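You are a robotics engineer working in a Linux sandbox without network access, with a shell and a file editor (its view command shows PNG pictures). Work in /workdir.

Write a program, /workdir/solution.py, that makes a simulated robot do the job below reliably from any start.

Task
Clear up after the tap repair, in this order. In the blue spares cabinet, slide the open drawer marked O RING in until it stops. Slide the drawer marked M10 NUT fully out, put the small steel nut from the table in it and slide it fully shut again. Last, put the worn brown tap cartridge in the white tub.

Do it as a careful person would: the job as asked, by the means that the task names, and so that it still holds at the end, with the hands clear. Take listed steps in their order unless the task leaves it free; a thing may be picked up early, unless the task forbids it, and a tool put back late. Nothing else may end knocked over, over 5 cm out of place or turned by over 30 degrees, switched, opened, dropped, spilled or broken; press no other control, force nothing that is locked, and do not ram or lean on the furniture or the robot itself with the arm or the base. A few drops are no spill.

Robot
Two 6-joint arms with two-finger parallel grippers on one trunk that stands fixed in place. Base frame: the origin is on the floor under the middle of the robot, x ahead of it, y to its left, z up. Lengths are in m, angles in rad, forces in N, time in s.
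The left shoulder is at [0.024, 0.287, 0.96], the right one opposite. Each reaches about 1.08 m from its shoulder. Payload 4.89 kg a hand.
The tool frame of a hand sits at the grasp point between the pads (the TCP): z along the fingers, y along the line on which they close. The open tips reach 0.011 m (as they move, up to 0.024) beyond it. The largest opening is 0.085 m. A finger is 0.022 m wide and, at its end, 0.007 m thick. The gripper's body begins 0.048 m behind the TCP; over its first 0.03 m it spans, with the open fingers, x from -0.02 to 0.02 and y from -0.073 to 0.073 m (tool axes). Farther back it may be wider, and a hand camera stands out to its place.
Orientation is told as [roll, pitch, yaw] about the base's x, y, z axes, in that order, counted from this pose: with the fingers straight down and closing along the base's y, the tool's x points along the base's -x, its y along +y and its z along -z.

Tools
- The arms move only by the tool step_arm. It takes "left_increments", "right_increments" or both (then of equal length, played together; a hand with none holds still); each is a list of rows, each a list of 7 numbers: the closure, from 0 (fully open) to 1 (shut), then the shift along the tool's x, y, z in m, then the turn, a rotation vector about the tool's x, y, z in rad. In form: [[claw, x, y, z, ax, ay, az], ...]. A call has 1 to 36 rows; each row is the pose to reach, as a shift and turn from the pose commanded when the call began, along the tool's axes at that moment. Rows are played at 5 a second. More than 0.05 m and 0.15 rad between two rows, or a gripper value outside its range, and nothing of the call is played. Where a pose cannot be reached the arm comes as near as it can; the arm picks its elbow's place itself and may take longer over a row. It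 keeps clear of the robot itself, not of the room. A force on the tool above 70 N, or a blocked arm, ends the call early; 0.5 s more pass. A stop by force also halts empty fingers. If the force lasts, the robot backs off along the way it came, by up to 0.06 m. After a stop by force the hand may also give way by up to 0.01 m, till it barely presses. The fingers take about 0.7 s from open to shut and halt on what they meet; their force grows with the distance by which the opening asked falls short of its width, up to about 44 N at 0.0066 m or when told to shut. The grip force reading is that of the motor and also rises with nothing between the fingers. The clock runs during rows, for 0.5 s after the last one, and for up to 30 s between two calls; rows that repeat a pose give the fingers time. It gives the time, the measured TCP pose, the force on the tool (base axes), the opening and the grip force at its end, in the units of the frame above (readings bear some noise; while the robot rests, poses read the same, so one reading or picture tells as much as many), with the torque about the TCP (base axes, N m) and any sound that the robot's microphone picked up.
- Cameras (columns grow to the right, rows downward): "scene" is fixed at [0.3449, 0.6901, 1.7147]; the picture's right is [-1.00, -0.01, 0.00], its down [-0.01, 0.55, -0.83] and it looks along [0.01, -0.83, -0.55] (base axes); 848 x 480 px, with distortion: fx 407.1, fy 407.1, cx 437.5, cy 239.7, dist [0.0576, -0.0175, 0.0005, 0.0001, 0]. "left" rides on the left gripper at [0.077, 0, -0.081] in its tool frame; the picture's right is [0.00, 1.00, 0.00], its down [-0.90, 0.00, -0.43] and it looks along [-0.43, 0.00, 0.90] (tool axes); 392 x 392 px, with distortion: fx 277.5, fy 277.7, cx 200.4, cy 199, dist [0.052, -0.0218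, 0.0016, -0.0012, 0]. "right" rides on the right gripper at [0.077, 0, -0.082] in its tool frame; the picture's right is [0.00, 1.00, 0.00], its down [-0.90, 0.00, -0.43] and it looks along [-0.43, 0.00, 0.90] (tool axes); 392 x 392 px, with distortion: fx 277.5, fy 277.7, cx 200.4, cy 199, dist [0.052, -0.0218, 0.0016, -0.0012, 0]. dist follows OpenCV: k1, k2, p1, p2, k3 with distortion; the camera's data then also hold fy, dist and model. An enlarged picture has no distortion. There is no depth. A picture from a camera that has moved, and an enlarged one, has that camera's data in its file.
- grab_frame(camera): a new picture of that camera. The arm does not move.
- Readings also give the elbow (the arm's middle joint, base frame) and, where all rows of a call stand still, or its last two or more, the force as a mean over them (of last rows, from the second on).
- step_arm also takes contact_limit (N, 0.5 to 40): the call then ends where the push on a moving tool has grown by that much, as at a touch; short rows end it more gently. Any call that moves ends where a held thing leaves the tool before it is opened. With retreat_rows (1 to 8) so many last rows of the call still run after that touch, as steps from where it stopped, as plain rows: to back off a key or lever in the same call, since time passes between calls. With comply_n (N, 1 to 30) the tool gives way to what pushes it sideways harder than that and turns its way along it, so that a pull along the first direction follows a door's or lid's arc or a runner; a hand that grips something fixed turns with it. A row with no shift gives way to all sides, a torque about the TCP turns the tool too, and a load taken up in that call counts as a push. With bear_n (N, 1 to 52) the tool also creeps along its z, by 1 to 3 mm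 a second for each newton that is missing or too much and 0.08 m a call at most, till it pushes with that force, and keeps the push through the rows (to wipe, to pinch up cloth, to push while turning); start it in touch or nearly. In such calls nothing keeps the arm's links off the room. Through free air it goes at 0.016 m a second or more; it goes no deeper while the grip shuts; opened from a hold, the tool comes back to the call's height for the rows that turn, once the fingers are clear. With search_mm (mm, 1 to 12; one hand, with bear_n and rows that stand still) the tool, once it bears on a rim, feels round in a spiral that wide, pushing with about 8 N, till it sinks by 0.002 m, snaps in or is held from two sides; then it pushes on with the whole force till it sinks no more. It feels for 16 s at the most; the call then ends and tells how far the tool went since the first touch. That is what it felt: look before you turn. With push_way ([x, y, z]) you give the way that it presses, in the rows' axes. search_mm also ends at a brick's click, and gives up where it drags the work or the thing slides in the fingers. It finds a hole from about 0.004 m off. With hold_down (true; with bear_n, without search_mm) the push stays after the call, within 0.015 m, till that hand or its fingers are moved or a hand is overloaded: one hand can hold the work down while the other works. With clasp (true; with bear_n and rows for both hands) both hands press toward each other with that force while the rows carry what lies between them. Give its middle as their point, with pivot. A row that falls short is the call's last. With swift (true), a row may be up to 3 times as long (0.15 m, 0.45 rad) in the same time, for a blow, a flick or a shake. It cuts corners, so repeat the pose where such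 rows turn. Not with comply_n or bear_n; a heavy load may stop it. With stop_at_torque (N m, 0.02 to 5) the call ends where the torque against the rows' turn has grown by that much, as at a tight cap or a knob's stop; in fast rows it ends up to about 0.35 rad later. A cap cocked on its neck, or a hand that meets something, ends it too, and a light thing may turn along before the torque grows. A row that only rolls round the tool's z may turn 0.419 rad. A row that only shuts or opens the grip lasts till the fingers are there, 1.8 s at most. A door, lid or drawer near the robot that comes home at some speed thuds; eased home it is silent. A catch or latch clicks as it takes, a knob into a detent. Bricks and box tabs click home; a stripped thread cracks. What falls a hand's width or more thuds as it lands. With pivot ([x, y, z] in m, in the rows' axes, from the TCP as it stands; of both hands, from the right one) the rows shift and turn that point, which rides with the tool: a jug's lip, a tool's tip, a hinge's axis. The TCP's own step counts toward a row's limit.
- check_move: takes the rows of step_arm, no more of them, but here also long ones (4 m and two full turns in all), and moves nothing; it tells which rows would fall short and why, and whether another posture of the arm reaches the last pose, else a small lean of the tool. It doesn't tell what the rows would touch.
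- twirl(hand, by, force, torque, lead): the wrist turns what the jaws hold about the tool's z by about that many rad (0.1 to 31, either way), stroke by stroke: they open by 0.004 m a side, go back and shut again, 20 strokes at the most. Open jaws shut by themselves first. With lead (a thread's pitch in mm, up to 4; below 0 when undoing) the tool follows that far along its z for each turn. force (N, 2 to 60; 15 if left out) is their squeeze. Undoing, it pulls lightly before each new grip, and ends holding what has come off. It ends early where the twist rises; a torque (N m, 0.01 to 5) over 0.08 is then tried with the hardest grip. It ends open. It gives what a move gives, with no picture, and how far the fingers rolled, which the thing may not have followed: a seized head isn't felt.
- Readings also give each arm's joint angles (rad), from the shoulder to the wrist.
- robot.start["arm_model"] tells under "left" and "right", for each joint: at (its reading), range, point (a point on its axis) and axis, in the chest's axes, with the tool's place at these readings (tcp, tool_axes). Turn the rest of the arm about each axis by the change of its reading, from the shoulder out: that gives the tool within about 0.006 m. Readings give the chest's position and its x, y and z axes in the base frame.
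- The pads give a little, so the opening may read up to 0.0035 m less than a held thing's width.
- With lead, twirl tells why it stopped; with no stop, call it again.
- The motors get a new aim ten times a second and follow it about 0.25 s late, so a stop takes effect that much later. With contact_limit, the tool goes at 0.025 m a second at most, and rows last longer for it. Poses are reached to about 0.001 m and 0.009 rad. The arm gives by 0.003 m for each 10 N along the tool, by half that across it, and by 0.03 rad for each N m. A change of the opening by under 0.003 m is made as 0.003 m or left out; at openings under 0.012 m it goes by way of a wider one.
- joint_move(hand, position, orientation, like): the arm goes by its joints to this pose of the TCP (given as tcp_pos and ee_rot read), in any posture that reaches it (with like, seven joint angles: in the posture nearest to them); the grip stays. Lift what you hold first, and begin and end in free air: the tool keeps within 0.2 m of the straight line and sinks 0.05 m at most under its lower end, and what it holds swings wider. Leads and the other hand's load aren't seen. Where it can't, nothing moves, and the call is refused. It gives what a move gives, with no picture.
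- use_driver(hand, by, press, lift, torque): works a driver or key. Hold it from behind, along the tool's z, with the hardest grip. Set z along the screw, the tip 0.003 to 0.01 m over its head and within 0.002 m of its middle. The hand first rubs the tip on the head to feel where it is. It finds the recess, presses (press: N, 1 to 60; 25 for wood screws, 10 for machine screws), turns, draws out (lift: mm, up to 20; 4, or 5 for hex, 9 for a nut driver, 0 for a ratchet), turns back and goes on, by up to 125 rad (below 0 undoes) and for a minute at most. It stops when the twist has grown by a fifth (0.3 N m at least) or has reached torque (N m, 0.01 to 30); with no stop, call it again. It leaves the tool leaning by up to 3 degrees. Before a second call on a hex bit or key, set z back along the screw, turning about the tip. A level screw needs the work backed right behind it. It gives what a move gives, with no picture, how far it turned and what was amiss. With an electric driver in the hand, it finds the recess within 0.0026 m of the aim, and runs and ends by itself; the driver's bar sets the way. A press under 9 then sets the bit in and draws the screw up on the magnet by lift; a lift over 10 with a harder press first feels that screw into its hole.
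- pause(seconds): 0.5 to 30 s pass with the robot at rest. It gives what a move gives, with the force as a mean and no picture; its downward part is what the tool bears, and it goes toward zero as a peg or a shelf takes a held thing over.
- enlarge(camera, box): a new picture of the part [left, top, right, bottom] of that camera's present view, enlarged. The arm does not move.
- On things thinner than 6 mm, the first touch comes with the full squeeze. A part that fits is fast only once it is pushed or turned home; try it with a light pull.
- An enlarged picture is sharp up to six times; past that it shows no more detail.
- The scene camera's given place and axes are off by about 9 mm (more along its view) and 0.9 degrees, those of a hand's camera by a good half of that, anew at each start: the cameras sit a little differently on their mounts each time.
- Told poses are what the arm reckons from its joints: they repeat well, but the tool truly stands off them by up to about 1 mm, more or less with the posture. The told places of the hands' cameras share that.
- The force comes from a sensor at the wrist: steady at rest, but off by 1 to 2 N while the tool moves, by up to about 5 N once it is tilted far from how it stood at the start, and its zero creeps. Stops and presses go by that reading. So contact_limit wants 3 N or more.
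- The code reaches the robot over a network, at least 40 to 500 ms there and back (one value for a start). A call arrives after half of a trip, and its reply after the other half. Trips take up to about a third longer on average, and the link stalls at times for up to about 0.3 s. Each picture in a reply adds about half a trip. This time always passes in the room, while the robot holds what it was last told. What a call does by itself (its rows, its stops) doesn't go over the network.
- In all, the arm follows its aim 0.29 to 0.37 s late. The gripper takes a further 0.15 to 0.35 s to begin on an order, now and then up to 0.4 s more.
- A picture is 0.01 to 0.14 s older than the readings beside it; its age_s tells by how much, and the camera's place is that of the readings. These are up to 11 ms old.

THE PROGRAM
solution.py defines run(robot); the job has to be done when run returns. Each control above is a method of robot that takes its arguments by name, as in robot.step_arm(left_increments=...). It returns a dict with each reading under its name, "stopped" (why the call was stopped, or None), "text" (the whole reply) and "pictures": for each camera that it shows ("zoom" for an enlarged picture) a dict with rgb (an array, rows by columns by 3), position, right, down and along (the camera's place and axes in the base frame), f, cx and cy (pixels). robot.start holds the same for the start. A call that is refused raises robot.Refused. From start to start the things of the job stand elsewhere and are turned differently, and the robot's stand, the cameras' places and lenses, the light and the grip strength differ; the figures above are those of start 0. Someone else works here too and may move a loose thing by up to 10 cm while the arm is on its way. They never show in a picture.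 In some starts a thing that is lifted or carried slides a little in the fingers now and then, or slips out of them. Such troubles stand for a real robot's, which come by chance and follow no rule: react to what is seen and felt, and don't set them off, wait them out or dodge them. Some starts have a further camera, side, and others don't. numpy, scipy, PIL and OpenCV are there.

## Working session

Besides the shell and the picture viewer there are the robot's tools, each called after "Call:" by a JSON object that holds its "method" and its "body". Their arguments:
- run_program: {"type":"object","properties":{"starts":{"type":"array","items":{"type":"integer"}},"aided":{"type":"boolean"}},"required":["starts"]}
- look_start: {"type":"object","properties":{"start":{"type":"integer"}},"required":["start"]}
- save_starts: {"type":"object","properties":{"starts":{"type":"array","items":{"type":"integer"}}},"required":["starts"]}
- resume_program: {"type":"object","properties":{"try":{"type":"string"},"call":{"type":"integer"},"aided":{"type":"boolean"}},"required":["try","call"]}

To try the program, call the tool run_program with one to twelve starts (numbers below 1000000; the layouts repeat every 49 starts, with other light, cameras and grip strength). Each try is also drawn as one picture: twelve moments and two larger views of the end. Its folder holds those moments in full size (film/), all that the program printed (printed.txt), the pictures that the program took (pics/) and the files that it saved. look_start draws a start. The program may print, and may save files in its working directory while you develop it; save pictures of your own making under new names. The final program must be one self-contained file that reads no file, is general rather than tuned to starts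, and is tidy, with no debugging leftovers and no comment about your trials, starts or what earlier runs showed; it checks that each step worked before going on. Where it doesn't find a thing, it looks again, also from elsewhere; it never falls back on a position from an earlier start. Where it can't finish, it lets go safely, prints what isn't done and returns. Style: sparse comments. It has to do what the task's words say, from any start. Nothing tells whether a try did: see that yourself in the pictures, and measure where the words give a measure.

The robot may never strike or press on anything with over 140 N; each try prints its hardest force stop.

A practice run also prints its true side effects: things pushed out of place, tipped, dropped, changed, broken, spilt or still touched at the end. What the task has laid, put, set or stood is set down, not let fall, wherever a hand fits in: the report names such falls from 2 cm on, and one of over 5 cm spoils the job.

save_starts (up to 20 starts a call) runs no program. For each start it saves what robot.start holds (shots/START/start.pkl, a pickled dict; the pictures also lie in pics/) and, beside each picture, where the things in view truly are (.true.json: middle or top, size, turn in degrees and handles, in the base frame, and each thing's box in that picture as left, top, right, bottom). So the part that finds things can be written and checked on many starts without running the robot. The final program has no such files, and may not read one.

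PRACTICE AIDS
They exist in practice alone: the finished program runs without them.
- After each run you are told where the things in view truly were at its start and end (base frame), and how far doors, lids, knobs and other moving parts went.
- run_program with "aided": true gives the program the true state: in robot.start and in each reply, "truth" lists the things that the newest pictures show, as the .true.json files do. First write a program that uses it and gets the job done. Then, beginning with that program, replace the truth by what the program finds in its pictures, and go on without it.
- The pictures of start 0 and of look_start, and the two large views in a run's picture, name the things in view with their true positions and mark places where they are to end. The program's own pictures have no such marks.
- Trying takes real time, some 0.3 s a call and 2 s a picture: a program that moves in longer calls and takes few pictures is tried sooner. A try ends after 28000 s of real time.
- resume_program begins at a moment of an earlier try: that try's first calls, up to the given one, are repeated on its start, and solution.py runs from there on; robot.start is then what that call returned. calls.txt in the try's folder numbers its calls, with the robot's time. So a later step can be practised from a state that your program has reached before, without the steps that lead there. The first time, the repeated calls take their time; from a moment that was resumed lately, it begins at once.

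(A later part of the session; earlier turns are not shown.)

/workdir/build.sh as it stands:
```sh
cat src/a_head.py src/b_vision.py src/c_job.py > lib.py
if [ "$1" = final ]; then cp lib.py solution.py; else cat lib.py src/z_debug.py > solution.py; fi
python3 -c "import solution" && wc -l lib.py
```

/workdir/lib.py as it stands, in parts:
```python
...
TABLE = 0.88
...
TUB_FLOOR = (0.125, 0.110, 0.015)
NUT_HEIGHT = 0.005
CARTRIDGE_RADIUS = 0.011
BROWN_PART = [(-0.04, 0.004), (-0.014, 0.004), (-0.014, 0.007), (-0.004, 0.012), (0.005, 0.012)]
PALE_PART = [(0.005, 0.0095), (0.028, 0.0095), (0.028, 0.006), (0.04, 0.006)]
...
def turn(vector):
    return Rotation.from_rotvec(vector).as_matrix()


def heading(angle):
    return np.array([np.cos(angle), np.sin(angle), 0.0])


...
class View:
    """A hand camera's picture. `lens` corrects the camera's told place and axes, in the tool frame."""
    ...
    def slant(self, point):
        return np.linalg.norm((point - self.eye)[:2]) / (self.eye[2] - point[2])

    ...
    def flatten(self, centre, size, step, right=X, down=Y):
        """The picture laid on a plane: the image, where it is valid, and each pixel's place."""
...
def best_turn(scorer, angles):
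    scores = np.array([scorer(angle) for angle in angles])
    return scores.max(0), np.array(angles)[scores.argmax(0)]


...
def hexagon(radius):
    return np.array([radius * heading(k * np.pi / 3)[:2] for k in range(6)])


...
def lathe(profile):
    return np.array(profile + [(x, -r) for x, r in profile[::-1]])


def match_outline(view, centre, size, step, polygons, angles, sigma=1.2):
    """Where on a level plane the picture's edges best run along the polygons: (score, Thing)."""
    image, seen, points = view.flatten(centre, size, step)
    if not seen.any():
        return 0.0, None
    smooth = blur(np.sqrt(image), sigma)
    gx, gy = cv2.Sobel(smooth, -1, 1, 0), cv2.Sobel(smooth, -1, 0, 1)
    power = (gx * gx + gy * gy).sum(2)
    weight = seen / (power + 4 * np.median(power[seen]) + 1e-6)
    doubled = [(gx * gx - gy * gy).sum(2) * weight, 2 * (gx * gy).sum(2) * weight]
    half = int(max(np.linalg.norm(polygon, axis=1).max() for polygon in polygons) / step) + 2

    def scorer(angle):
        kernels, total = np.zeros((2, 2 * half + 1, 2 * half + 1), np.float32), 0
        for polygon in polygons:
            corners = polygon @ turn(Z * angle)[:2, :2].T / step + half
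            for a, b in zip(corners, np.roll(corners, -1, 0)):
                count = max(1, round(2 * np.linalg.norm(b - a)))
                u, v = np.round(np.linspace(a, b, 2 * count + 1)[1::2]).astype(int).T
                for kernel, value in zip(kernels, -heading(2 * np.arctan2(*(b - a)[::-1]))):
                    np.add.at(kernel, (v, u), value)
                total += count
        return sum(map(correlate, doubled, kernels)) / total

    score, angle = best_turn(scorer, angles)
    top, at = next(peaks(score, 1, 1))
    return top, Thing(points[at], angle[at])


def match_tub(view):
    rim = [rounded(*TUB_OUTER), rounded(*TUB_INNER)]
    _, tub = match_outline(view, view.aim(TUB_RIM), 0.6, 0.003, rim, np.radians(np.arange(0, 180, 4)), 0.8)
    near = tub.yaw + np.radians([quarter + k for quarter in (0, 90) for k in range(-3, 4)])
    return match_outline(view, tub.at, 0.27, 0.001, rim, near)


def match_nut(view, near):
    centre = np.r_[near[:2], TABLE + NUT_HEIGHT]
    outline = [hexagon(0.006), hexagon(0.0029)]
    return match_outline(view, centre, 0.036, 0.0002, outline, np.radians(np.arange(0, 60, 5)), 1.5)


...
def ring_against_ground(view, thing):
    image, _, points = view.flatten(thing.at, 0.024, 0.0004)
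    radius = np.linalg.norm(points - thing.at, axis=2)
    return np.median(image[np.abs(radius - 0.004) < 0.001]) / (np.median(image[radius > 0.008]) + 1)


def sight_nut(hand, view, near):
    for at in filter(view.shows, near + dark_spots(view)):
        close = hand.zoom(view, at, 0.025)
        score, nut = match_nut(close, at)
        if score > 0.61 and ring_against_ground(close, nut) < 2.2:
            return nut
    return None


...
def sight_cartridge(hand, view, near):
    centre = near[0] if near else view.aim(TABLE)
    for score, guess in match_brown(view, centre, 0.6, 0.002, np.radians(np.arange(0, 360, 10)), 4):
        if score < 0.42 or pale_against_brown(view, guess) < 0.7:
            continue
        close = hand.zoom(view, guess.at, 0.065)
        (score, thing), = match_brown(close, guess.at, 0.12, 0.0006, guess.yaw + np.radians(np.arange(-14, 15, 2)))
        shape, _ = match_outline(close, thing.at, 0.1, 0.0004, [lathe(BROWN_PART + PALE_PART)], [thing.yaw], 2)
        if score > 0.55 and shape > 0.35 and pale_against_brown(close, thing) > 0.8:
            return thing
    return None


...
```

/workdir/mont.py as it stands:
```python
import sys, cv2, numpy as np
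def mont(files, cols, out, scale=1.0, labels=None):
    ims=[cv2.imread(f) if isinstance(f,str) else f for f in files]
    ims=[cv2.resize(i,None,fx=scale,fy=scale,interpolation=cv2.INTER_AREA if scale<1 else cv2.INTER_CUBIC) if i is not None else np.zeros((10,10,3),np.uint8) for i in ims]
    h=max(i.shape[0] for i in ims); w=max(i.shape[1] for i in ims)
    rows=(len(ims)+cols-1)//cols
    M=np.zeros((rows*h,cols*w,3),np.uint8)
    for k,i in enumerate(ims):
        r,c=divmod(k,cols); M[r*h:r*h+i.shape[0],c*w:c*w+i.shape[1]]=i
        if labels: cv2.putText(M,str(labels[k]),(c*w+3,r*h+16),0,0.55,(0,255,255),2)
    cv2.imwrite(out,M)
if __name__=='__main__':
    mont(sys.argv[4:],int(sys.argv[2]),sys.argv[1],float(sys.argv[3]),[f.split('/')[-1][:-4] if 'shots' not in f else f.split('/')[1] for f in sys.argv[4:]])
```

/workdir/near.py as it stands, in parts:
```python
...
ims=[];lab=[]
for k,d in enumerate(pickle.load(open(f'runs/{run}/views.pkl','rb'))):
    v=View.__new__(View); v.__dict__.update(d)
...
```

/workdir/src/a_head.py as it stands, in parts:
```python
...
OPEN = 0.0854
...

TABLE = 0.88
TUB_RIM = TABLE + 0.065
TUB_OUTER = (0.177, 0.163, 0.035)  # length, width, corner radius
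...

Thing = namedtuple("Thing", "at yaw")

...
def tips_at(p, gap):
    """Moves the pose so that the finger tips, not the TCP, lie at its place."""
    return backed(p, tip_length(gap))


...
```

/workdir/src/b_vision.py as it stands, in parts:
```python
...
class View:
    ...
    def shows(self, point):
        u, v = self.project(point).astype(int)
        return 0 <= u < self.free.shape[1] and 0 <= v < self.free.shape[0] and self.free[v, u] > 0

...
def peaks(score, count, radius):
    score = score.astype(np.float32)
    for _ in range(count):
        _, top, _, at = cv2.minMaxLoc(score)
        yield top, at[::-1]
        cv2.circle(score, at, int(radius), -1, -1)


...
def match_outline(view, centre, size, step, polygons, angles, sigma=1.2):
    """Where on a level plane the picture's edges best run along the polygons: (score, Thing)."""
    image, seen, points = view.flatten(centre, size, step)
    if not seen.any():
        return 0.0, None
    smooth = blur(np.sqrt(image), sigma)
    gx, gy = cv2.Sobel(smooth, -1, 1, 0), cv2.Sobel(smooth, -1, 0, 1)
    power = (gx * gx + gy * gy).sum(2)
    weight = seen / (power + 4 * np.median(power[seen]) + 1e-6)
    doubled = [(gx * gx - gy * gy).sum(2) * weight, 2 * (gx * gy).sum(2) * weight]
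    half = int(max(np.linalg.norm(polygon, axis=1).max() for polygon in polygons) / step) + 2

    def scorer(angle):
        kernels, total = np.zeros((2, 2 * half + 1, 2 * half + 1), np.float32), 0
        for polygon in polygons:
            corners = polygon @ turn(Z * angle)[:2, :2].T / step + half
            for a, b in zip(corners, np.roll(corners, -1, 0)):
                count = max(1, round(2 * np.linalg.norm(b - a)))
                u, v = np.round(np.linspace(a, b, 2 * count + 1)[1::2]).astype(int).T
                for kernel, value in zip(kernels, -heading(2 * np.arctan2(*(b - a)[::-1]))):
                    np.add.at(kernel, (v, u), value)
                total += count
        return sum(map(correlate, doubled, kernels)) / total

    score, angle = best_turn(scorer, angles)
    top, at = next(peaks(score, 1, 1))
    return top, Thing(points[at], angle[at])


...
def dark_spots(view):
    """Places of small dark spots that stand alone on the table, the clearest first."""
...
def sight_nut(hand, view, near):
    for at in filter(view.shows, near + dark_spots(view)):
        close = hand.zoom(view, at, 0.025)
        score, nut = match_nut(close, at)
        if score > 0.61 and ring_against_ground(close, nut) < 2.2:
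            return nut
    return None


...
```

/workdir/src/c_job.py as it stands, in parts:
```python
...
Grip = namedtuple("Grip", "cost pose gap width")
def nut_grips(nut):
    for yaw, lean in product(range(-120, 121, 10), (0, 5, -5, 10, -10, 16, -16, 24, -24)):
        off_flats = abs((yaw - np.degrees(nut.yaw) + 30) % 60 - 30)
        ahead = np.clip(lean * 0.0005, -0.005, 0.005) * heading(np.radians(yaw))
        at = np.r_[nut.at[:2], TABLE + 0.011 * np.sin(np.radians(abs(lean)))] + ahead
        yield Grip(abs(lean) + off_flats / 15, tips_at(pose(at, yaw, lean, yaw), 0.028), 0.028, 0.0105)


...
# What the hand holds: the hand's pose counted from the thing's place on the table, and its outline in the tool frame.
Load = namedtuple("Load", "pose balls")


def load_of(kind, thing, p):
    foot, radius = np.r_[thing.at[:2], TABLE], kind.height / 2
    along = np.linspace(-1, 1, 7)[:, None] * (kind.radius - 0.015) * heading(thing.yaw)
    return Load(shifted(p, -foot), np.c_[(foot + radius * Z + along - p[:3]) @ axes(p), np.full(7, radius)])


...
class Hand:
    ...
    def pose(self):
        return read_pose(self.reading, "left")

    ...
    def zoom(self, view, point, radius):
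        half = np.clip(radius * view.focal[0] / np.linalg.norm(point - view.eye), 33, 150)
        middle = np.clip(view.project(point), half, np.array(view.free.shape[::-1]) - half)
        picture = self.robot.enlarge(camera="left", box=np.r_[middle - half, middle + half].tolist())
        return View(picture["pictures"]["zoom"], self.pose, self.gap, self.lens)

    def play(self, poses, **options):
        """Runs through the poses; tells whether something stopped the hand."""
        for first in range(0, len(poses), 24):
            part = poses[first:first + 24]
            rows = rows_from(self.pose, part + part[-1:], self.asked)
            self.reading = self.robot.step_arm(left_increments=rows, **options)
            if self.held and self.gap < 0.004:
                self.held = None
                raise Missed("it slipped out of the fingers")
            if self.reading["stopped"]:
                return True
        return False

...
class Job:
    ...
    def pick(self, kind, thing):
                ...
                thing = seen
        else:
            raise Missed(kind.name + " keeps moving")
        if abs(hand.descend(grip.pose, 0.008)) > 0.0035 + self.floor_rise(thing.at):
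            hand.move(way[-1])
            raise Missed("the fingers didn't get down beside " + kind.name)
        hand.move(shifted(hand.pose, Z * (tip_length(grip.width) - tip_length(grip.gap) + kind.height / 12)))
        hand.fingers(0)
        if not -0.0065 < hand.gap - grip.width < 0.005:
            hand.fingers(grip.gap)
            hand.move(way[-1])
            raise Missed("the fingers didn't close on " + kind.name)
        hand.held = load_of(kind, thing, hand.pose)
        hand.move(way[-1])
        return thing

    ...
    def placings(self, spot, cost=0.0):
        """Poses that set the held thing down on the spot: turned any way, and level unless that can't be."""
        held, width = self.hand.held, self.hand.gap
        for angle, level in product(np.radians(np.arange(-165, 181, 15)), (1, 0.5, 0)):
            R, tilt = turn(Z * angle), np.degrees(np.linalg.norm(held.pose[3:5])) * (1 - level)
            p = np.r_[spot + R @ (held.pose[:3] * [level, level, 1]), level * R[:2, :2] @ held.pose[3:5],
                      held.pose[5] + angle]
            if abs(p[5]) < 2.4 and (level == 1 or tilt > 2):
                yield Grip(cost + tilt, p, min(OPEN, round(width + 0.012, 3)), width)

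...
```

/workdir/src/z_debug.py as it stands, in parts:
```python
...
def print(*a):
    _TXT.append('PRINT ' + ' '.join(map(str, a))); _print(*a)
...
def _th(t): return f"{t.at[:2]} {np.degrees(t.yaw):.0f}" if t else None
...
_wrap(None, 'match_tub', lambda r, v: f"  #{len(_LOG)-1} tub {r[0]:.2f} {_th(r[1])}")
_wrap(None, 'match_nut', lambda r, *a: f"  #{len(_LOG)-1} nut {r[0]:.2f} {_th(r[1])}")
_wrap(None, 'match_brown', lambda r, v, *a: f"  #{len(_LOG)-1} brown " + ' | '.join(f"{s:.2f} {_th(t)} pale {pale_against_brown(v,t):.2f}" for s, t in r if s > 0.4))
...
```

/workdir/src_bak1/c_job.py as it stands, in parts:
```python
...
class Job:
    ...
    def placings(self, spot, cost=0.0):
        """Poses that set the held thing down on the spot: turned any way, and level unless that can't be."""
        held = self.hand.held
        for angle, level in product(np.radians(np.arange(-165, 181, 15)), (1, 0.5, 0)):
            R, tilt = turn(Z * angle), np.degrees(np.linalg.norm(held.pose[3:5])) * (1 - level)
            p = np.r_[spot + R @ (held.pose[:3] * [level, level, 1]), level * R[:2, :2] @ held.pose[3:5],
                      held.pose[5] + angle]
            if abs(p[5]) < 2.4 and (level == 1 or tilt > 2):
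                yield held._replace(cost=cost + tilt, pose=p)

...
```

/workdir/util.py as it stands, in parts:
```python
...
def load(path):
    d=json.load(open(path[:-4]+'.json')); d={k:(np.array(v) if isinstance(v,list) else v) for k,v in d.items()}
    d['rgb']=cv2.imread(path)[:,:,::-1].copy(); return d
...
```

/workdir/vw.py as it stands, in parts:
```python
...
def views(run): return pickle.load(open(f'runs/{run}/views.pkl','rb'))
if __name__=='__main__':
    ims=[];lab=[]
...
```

View /workdir/v/a.png

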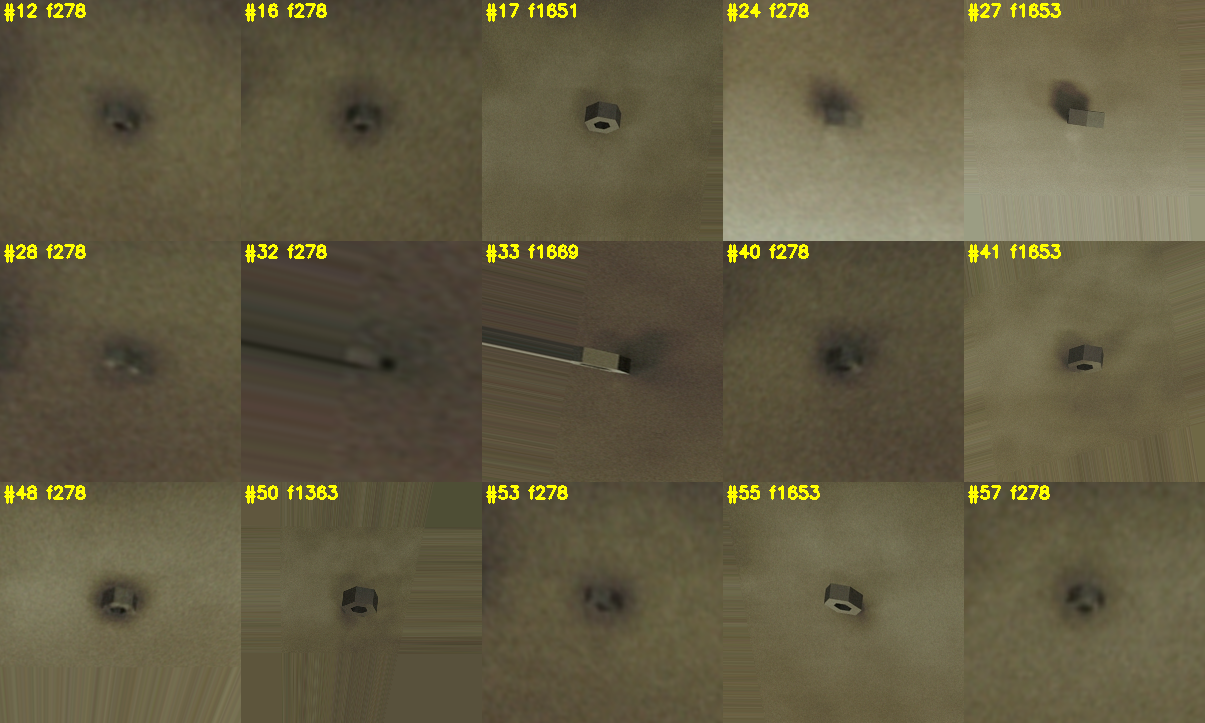

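```bash
cd /workdir; python3 - <<'E'
p='src/b_vision.py'; s=open(p).read()
def rep(a,b,n=1):
    global s
    assert s.count(a)==n,(a,s.count(a)); s=s.replace(a,b)
rep('''def match_outline(view, centre, size, step, polygons, angles, sigma=1.2):
    """Where on a level plane the picture's edges best run along the polygons: (score, Thing)."""
''','''def turned(polygons, angles):
    return {angle: [polygon @ turn(Z * angle)[:2, :2].T for polygon in polygons] for angle in angles}


def nut_on_edge(yaw, ray):
    """The faces that a nut standing on its edge shows along the ray, cast on the level of its middle."""
    near = -np.copysign(NUT_HEIGHT / 2, ray @ heading(yaw)) * heading(yaw)
    rim, hole = (hexagon(radius) @ [heading(yaw + np.pi / 2), Z] for radius in NUT_RADII)
    faces = [rim + near, hole + near] + [np.array([a + near, a - near, b - near, b + near])
                                         for a, b in zip(rim, np.roll(rim, 1, 0)) if (a + b) @ ray < 0]
    return [(face - face[:, 2:] * ray / ray[2])[:, :2] for face in faces]


def match_outline(view, centre, size, step, outlines, sigma=1.2):
    """Where on a level plane the picture's edges best run along the polygons given for each yaw: (score, Thing)."""
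''')
rep('''    half = int(max(np.linalg.norm(polygon, axis=1).max() for polygon in polygons) / step) + 2
''','''    half = int(max(np.abs(polygon).max() for polygons in outlines.values() for polygon in polygons) / step) + 2
''')
rep('''        for polygon in polygons:
            corners = polygon @ turn(Z * angle)[:2, :2].T / step + half
''','''        for polygon in outlines[angle]:
            corners = polygon / step + half
''')
rep('''    score, angle = best_turn(scorer, angles)
    top, at = next''','''    score, angle = best_turn(scorer, list(outlines))
    top, at = next''')
rep('''0.6, 0.003, rim, np.radians(np.arange(0, 180, 4)), 0.8)''','''0.6, 0.003, turned(rim, np.radians(np.arange(0, 180, 4))), 0.8)''')
rep('''0.27, 0.001, rim, near)''','''0.27, 0.001, turned(rim, near))''')
rep('''def match_nut(view, near):
    centre = np.r_[near[:2], TABLE + NUT_HEIGHT]
    outline = [hexagon(0.006), hexagon(0.0029)]
    return match_outline(view, centre, 0.036, 0.0002, outline, np.radians(np.arange(0, 60, 5)), 1.5)
''','''def match_nut(view, near, on_edge):
    centre = np.r_[near[:2], TABLE + NUT_HEIGHT]
    if on_edge:
        outlines = {yaw: nut_on_edge(yaw, centre - view.eye) for yaw in np.radians(np.arange(0, 180, 5))}
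    else:
        outlines = turned([hexagon(radius) for radius in NUT_RADII], np.radians(np.arange(0, 60, 5)))
    return match_outline(view, centre, 0.036, 0.0002, outlines, 1.5)
''')
rep('''[lathe(BROWN_PART + PALE_PART)], [thing.yaw], 2)''','''turned([lathe(BROWN_PART + PALE_PART)], [thing.yaw]), 2)''')
rep('''match_nut(close, at)''','''match_nut(close, at, False)''')
open(p,'w').write(s)
p='src/a_head.py'; s=open(p).read()
rep('''NUT_HEIGHT = 0.005
''','''NUT_HEIGHT, NUT_RADII = 0.005, (0.006, 0.0029)
''')
open(p,'w').write(s)
E
sh build.sh; cat > t11.py <<'E'
import sys,pickle,glob,re,time
from lib import *
from multiprocessing import Pool
def work(fn):
    out=[]; run=fn.split('/')[1]
    try: log=open(fn.replace('views.pkl','log.txt')).read()
    except: return out
    V=pickle.load(open(fn,'rb')); done=set()
    for m in re.finditer(r'#(\d+) nut ([\d.]+) \[\s*([-\d.]+)\s+([-\d.]+)',log):
        k=int(m[1]); 
        if k in done: continue
        done.add(k)
        v=View.__new__(View); v.__dict__.update(V[k])
        at=np.array([float(m[3]),float(m[4]),0.885])
        a,n=match_nut(v,at,False); b,e=match_nut(v,at,True)
        if e is not None: out.append((run,k,a,b,e.at[:2].round(4),round(np.degrees(e.yaw)),ring_against_ground(v,e),v.slant(at)))
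    return out
if __name__=='__main__':
    R=sum(Pool(6).map(work,sorted(glob.glob('runs/0[01][07890]_*/views.pkl'))),[])
    pickle.dump(R,open('v/t11.pkl','wb')); print(len(R))
    for r in sorted(R,key=lambda r:-r[3])[:45]:
        if r[2]<0.65: print(r[0],r[1],f'lying {r[2]:.2f} edge {r[3]:.2f}',*r[4:6],f'ring {r[6]:.2f} slant {r[7]:.2f}')
    print('lying true: edge score',np.round(sorted(r[3]-r[2] for r in R if r[2]>0.65)[-5:],2))
    print('true edge',[(r[1],round(float(r[3]),2),r[5]) for r in R if r[0]=='010_start130' and np.linalg.norm(r[4]-[0.388,0.198])<0.012])
E
nproc; time python3 t11.py
```

```text
1010 lib.py
2
394
010_start130 27 lying 0.38 edge 0.79 [0.3884 0.1966] 170 ring 0.86 slant 0.50
010_start130 55 lying 0.30 edge 0.75 [0.3894 0.1978] 170 ring 0.69 slant 0.61
010_start130 17 lying 0.35 edge 0.75 [0.3892 0.1973] 170 ring 0.66 slant 0.49
010_start130 59 lying 0.34 edge 0.74 [0.3895 0.1974] 170 ring 0.76 slant 0.49
010_start130 103 lying 0.32 edge 0.69 [0.3888 0.1979] 170 ring 0.61 slant 0.45
010_start130 41 lying 0.35 edge 0.66 [0.3889 0.1969] 170 ring 0.68 slant 0.49
010_start130 94 lying 0.33 edge 0.66 [0.3891 0.1967] 170 ring 0.61 slant 0.49
010_start130 50 lying 0.32 edge 0.65 [0.3885 0.198 ] 170 ring 0.63 slant 0.46
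008_start63 98 lying 0.24 edge 0.62 [0.3074 0.3172] 175 ring 0.76 slant 1.11
008_start63 345 lying 0.27 edge 0.62 [0.3074 0.3164] 175 ring 0.77 slant 1.10
008_start63 196 lying 0.24 edge 0.61 [0.3074 0.3169] 175 ring 0.77 slant 1.10
008_start63 129 lying 0.23 edge 0.61 [0.6803 0.0195] 65 ring 0.91 slant 1.54
008_start63 297 lying 0.41 edge 0.60 [ 0.3732 -0.2026] 90 ring 1.12 slant 0.39
010_start130 71 lying 0.25 edge 0.60 [0.3875 0.1999] 0 ring 1.08 slant 1.64
008_start63 302 lying 0.21 edge 0.60 [ 0.2348 -0.3638] 175 ring 0.93 slant 1.67
010_start130 86 lying 0.22 edge 0.59 [0.3896 0.2   ] 165 ring 1.10 slant 1.67
008_start63 242 lying 0.29 edge 0.59 [ 0.5797 -0.073 ] 20 ring 1.15 slant 1.71
010_start130 33 lying 0.23 edge 0.59 [0.3896 0.2006] 165 ring 1.08 slant 1.67
008_start63 183 lying 0.32 edge 0.59 [ 0.4758 -0.21  ] 100 ring 0.61 slant 0.32
008_start63 101 lying 0.28 edge 0.59 [0.2798 0.1522] 0 ring 0.65 slant 1.41
008_start63 93 lying 0.36 edge 0.59 [ 0.5807 -0.075 ] 20 ring 1.10 slant 1.72
008_start63 151 lying 0.27 edge 0.59 [0.2799 0.1523] 0 ring 0.65 slant 1.41
008_start63 54 lying 0.40 edge 0.59 [ 0.3724 -0.2025] 90 ring 1.14 slant 0.39
008_start63 353 lying 0.29 edge 0.59 [0.2161 0.0557] 115 ring 0.95 slant 0.25
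008_start63 235 lying 0.31 edge 0.58 [ 0.4755 -0.2096] 100 ring 0.62 slant 0.32
008_start63 144 lying 0.35 edge 0.58 [ 0.58   -0.0747] 20 ring 1.11 slant 1.71
008_start63 100 lying 0.40 edge 0.58 [ 0.3728 -0.2022] 90 ring 1.16 slant 0.39
008_start63 137 lying 0.31 edge 0.58 [ 0.476  -0.2096] 100 ring 0.63 slant 0.32
008_start63 349 lying 0.41 edge 0.58 [ 0.3737 -0.2035] 90 ring 1.22 slant 0.39
008_start63 251 lying 0.29 edge 0.58 [0.2752 0.1528] 175 ring 1.01 slant 1.40
008_start63 153 lying 0.33 edge 0.58 [ 0.4061 -0.2165] 95 ring 1.02 slant 0.43
008_start63 188 lying 0.33 edge 0.58 [ 0.5776 -0.0221] 45 ring 1.08 slant 0.90
008_start63 55 lying 0.25 edge 0.57 [0.2748 0.1541] 175 ring 1.02 slant 1.42
008_start63 240 lying 0.31 edge 0.57 [ 0.577  -0.0223] 45 ring 1.05 slant 0.90
008_start63 135 lying 0.25 edge 0.57 [ 0.4598 -0.2028] 90 ring 1.27 slant 0.26
008_start63 331 lying 0.34 edge 0.57 [ 0.5454 -0.0248] 90 ring 0.23 slant 0.55
010_start130 88 lying 0.27 edge 0.57 [ 0.2698 -0.2036] 35 ring 0.73 slant 0.11
008_start63 195 lying 0.36 edge 0.57 [0.2884 0.1347] 5 ring 0.54 slant 0.40
008_start63 179 lying 0.34 edge 0.57 [ 0.5453 -0.0246] 90 ring 1.38 slant 0.56
008_start63 252 lying 0.32 edge 0.57 [ 0.4056 -0.2158] 95 ring 1.03 slant 0.43
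008_start63 133 lying 0.33 edge 0.57 [ 0.5454 -0.0249] 90 ring 1.06 slant 0.56
010_start130 67 lying 0.34 edge 0.57 [ 0.5439 -0.0259] 90 ring 1.69 slant 0.55
008_start63 250 lying 0.40 edge 0.57 [ 0.3718 -0.202 ] 90 ring 1.28 slant 0.39
010_start130 66 lying 0.36 edge 0.57 [ 0.5439 -0.0255] 90 ring 1.34 slant 0.55
008_start63 82 lying 0.34 edge 0.57 [ 0.5453 -0.0247] 90 ring 1.69 slant 0.55
lying true: edge score [-0.29 -0.28 -0.27 -0.26 -0.25]
true edge [(17, 0.75, 170), (27, 0.79, 170), (33, 0.59, 165), (41, 0.66, 170), (50, 0.65, 170), (55, 0.75, 170), (59, 0.74, 170), (71, 0.6, 0), (86, 0.59, 165), (94, 0.66, 170), (103, 0.69, 170)]
real	1m0.179s
user	1m23.091s
sys	0m1.638s
```

```bash
cd /workdir; cat > t12.py <<'E'
import sys,pickle,glob,re,time
import lib
from lib import *
R=pickle.load(open('v/t11.pkl','rb'))
keep={}
_p=lib.peaks
def pk(score,count,radius):
    keep['s']=score; return _p(score,count,radius)
lib.peaks=pk
cache={}; ims=[];lab=[]; seen=set()
from mont import mont
for r in sorted(R,key=lambda r:-r[3]):
    if r[3]<0.55 or r[2]>0.65: continue
    if r[0] not in cache: cache[r[0]]=pickle.load(open(f'runs/{r[0]}/views.pkl','rb'))
    v=View.__new__(View); v.__dict__.update(cache[r[0]][r[1]])
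    at=np.r_[r[4],0.885]; b,e=match_nut(v,at,True)
    (a,_),(c,_)=_p(keep['s'],2,0.007/0.0002)
    key=(r[0],*np.round(r[4]*100))
    if key in seen and r[3]<0.63: continue
    seen.add(key)
    print(r[0][4:],r[1],f'{a:.2f} second {c:.2f} diff {a-c:.2f} slant {r[7]:.2f}')
    im,_,_=v.flatten(at,0.036,0.036/150,-Y,-X); ims.append(im.clip(0,255).astype(np.uint8)[:,:,::-1].copy()); lab.append(f'{a:.2f} {c:.2f}')
mont(ims,8,'v/a.png',1,lab)
E
python3 t12.py
```

```text
start130 27 0.80 second 0.45 diff 0.35 slant 0.50
start130 55 0.75 second 0.28 diff 0.47 slant 0.61
start130 17 0.75 second 0.35 diff 0.41 slant 0.49
start130 59 0.75 second 0.30 diff 0.46 slant 0.49
start130 103 0.69 second 0.36 diff 0.33 slant 0.45
start130 41 0.68 second 0.31 diff 0.37 slant 0.49
start130 94 0.66 second 0.27 diff 0.39 slant 0.49
start130 50 0.65 second 0.35 diff 0.30 slant 0.46
start63 98 0.62 second 0.60 diff 0.03 slant 1.11
start63 129 0.62 second 0.60 diff 0.01 slant 1.54
start63 297 0.62 second 0.50 diff 0.12 slant 0.39
start63 302 0.62 second 0.61 diff 0.01 slant 1.67
start63 242 0.61 second 0.58 diff 0.02 slant 1.71
start63 183 0.51 second 0.51 diff 0.00 slant 0.32
start63 101 0.57 second 0.54 diff 0.03 slant 1.41
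start63 93 0.61 second 0.58 diff 0.02 slant 1.72
start63 353 0.58 second 0.51 diff 0.07 slant 0.25
start63 153 0.59 second 0.55 diff 0.04 slant 0.43
start63 188 0.57 second 0.47 diff 0.10 slant 0.90
start63 55 0.59 second 0.53 diff 0.05 slant 1.42
start63 135 0.60 second 0.52 diff 0.08 slant 0.26
start63 331 0.57 second 0.30 diff 0.27 slant 0.55
start130 88 0.57 second 0.50 diff 0.06 slant 0.11
start63 195 0.57 second 0.52 diff 0.05 slant 0.40
start130 67 0.56 second 0.23 diff 0.33 slant 0.55
start63 330 0.58 second 0.20 diff 0.38 slant 0.55
start63 63 0.55 second 0.53 diff 0.01 slant 0.26
start63 17 0.55 second 0.46 diff 0.09 slant 0.15
start130 87 0.55 second 0.50 diff 0.05 slant 0.43
start63 350 0.57 second 0.49 diff 0.08 slant 1.43
start63 116 0.56 second 0.54 diff 0.01 slant 1.10
start67 7 0.50 second 0.41 diff 0.09 slant 0.64
start63 104 0.56 second 0.55 diff 0.01 slant 0.25
start63 108 0.46 second 0.43 diff 0.03 slant 0.30
start63 194 0.55 second 0.45 diff 0.10 slant 1.13
```

View /workdir/v/a.png

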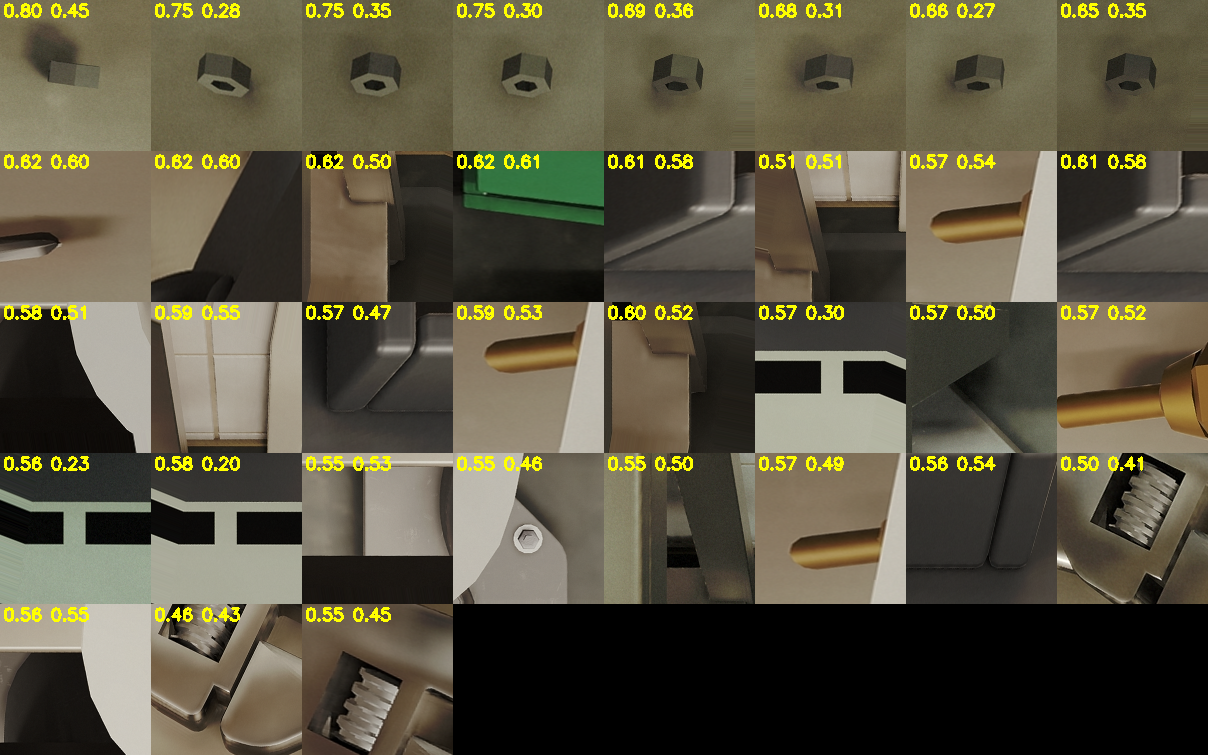

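```bash
cd /workdir; python3 - <<'E'
def rep(a,b,n=1):
    global s
    assert s.count(a)==n,(a,s.count(a)); s=s.replace(a,b)
p='src/b_vision.py'; s=open(p).read()
rep('''    top, at = next(peaks(score, 1, 1))
    return top, Thing(points[at], angle[at])
''','''    (top, at), (rival, _) = peaks(score, 2, half)
    return top - max(0, rival - 0.45), Thing(points[at], angle[at])  # along straight edges there are good rivals
''')
rep('''    for at in filter(view.shows, near + dark_spots(view)):
        close = hand.zoom(view, at, 0.025)
        score, nut = match_nut(close, at, False)
        if score > 0.61 and ring_against_ground(close, nut) < 2.2:
            return nut
''','''    for at in near + dark_spots(view):
        if view.shows(at) and at[0] > hand.room.origin[0] - TABLE_EDGE:
            close = hand.zoom(view, at, 0.025)
            for on_edge in (False, True):
                score, nut = match_nut(close, at, on_edge)
                if score > 0.61 and ring_against_ground(close, nut) < 2.2:
                    return nut._replace(on_edge=on_edge)
''')
open(p,'w').write(s)
p='src/a_head.py'; s=open(p).read()
rep('''TABLE = 0.88
''','''TABLE, TABLE_EDGE = 0.88, 0.33  # its height, and how far it reaches out from the drawers' fronts
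''')
rep('''Thing = namedtuple("Thing", "at yaw")''','''Thing = namedtuple("Thing", "at yaw on_edge", defaults=[False])''')
open(p,'w').write(s)
p='src/c_job.py'; s=open(p).read()
rep('''        off_flats = abs((yaw - np.degrees(nut.yaw) + 30) % 60 - 30)
''','''        skew = yaw - np.degrees(nut.yaw)
        if nut.on_edge:
            cost, width = abs((skew + 45) % 90 - 45), NUT_HEIGHT if 45 < skew % 180 < 135 else 0.0105
        else:
            cost, width = abs((skew + 30) % 60 - 30) / 15, 0.0105
''')
rep('''Grip(abs(lean) + off_flats / 15, tips_at(pose(at, yaw, lean, yaw), 0.028), 0.028, 0.0105)''','''Grip(abs(lean) + cost, tips_at(pose(at, yaw, lean, yaw), 0.028), 0.028, width)''')
rep('''Load = namedtuple("Load", "pose balls")''','''Load = namedtuple("Load", "pose balls width")''')
rep('''def load_of(kind, thing, p):''','''def load_of(kind, thing, p, width):''')
rep('''np.full(7, radius)])''','''np.full(7, radius)], width)''')
rep('''load_of(kind, thing, hand.pose)''','''load_of(kind, thing, hand.pose, hand.gap)''')
rep('''self.gap < 0.004:''','''self.gap < self.held.width / 3:''')
rep('''        held, width = self.hand.held, self.hand.gap
''','''        held = self.hand.held
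''')
rep('''Grip(cost + tilt, p, min(OPEN, round(width + 0.012, 3)), width)''','''Grip(cost + tilt, p, min(OPEN, held.width + 0.012), held.width)''')
rep('''if not -0.0065 < hand.gap - grip.width < 0.005:''','''if not max(0.002, grip.width - 0.0065) < hand.gap < grip.width + 0.005:''')
open(p,'w').write(s)
p='src/z_debug.py'; s=open(p).read()
rep('''f"  #{len(_LOG)-1} nut {r[0]:.2f} {_th(r[1])}"''','''f"  #{len(_LOG)-1} nut {r[0]:.2f} {_th(r[1])} {'edge' if a[2] else ''}"''')
open(p,'w').write(s)
E
sh build.sh; grep -n "" runs/010_start130/calls.txt | sed -n 48,62p | cut -c1-150
```

```text
1016 lib.py
48:48 95.7 s check_move
49:49 99.7 s step_arm
50:50 99.9 s check_move
51:51 102.6 s step_arm
52:52 102.8 s grab_frame
53:53 103.6 s check_move
54:54 105.7 s step_arm
55:55 105.9 s grab_frame
56:56 106.6 s enlarge
57:57 107.2 s enlarge
58:58 107.6 s enlarge
59:59 108.0 s check_move
60:60 110.1 s step_arm
61:61 110.3 s grab_frame
62:62 111.1 s enlarge
```

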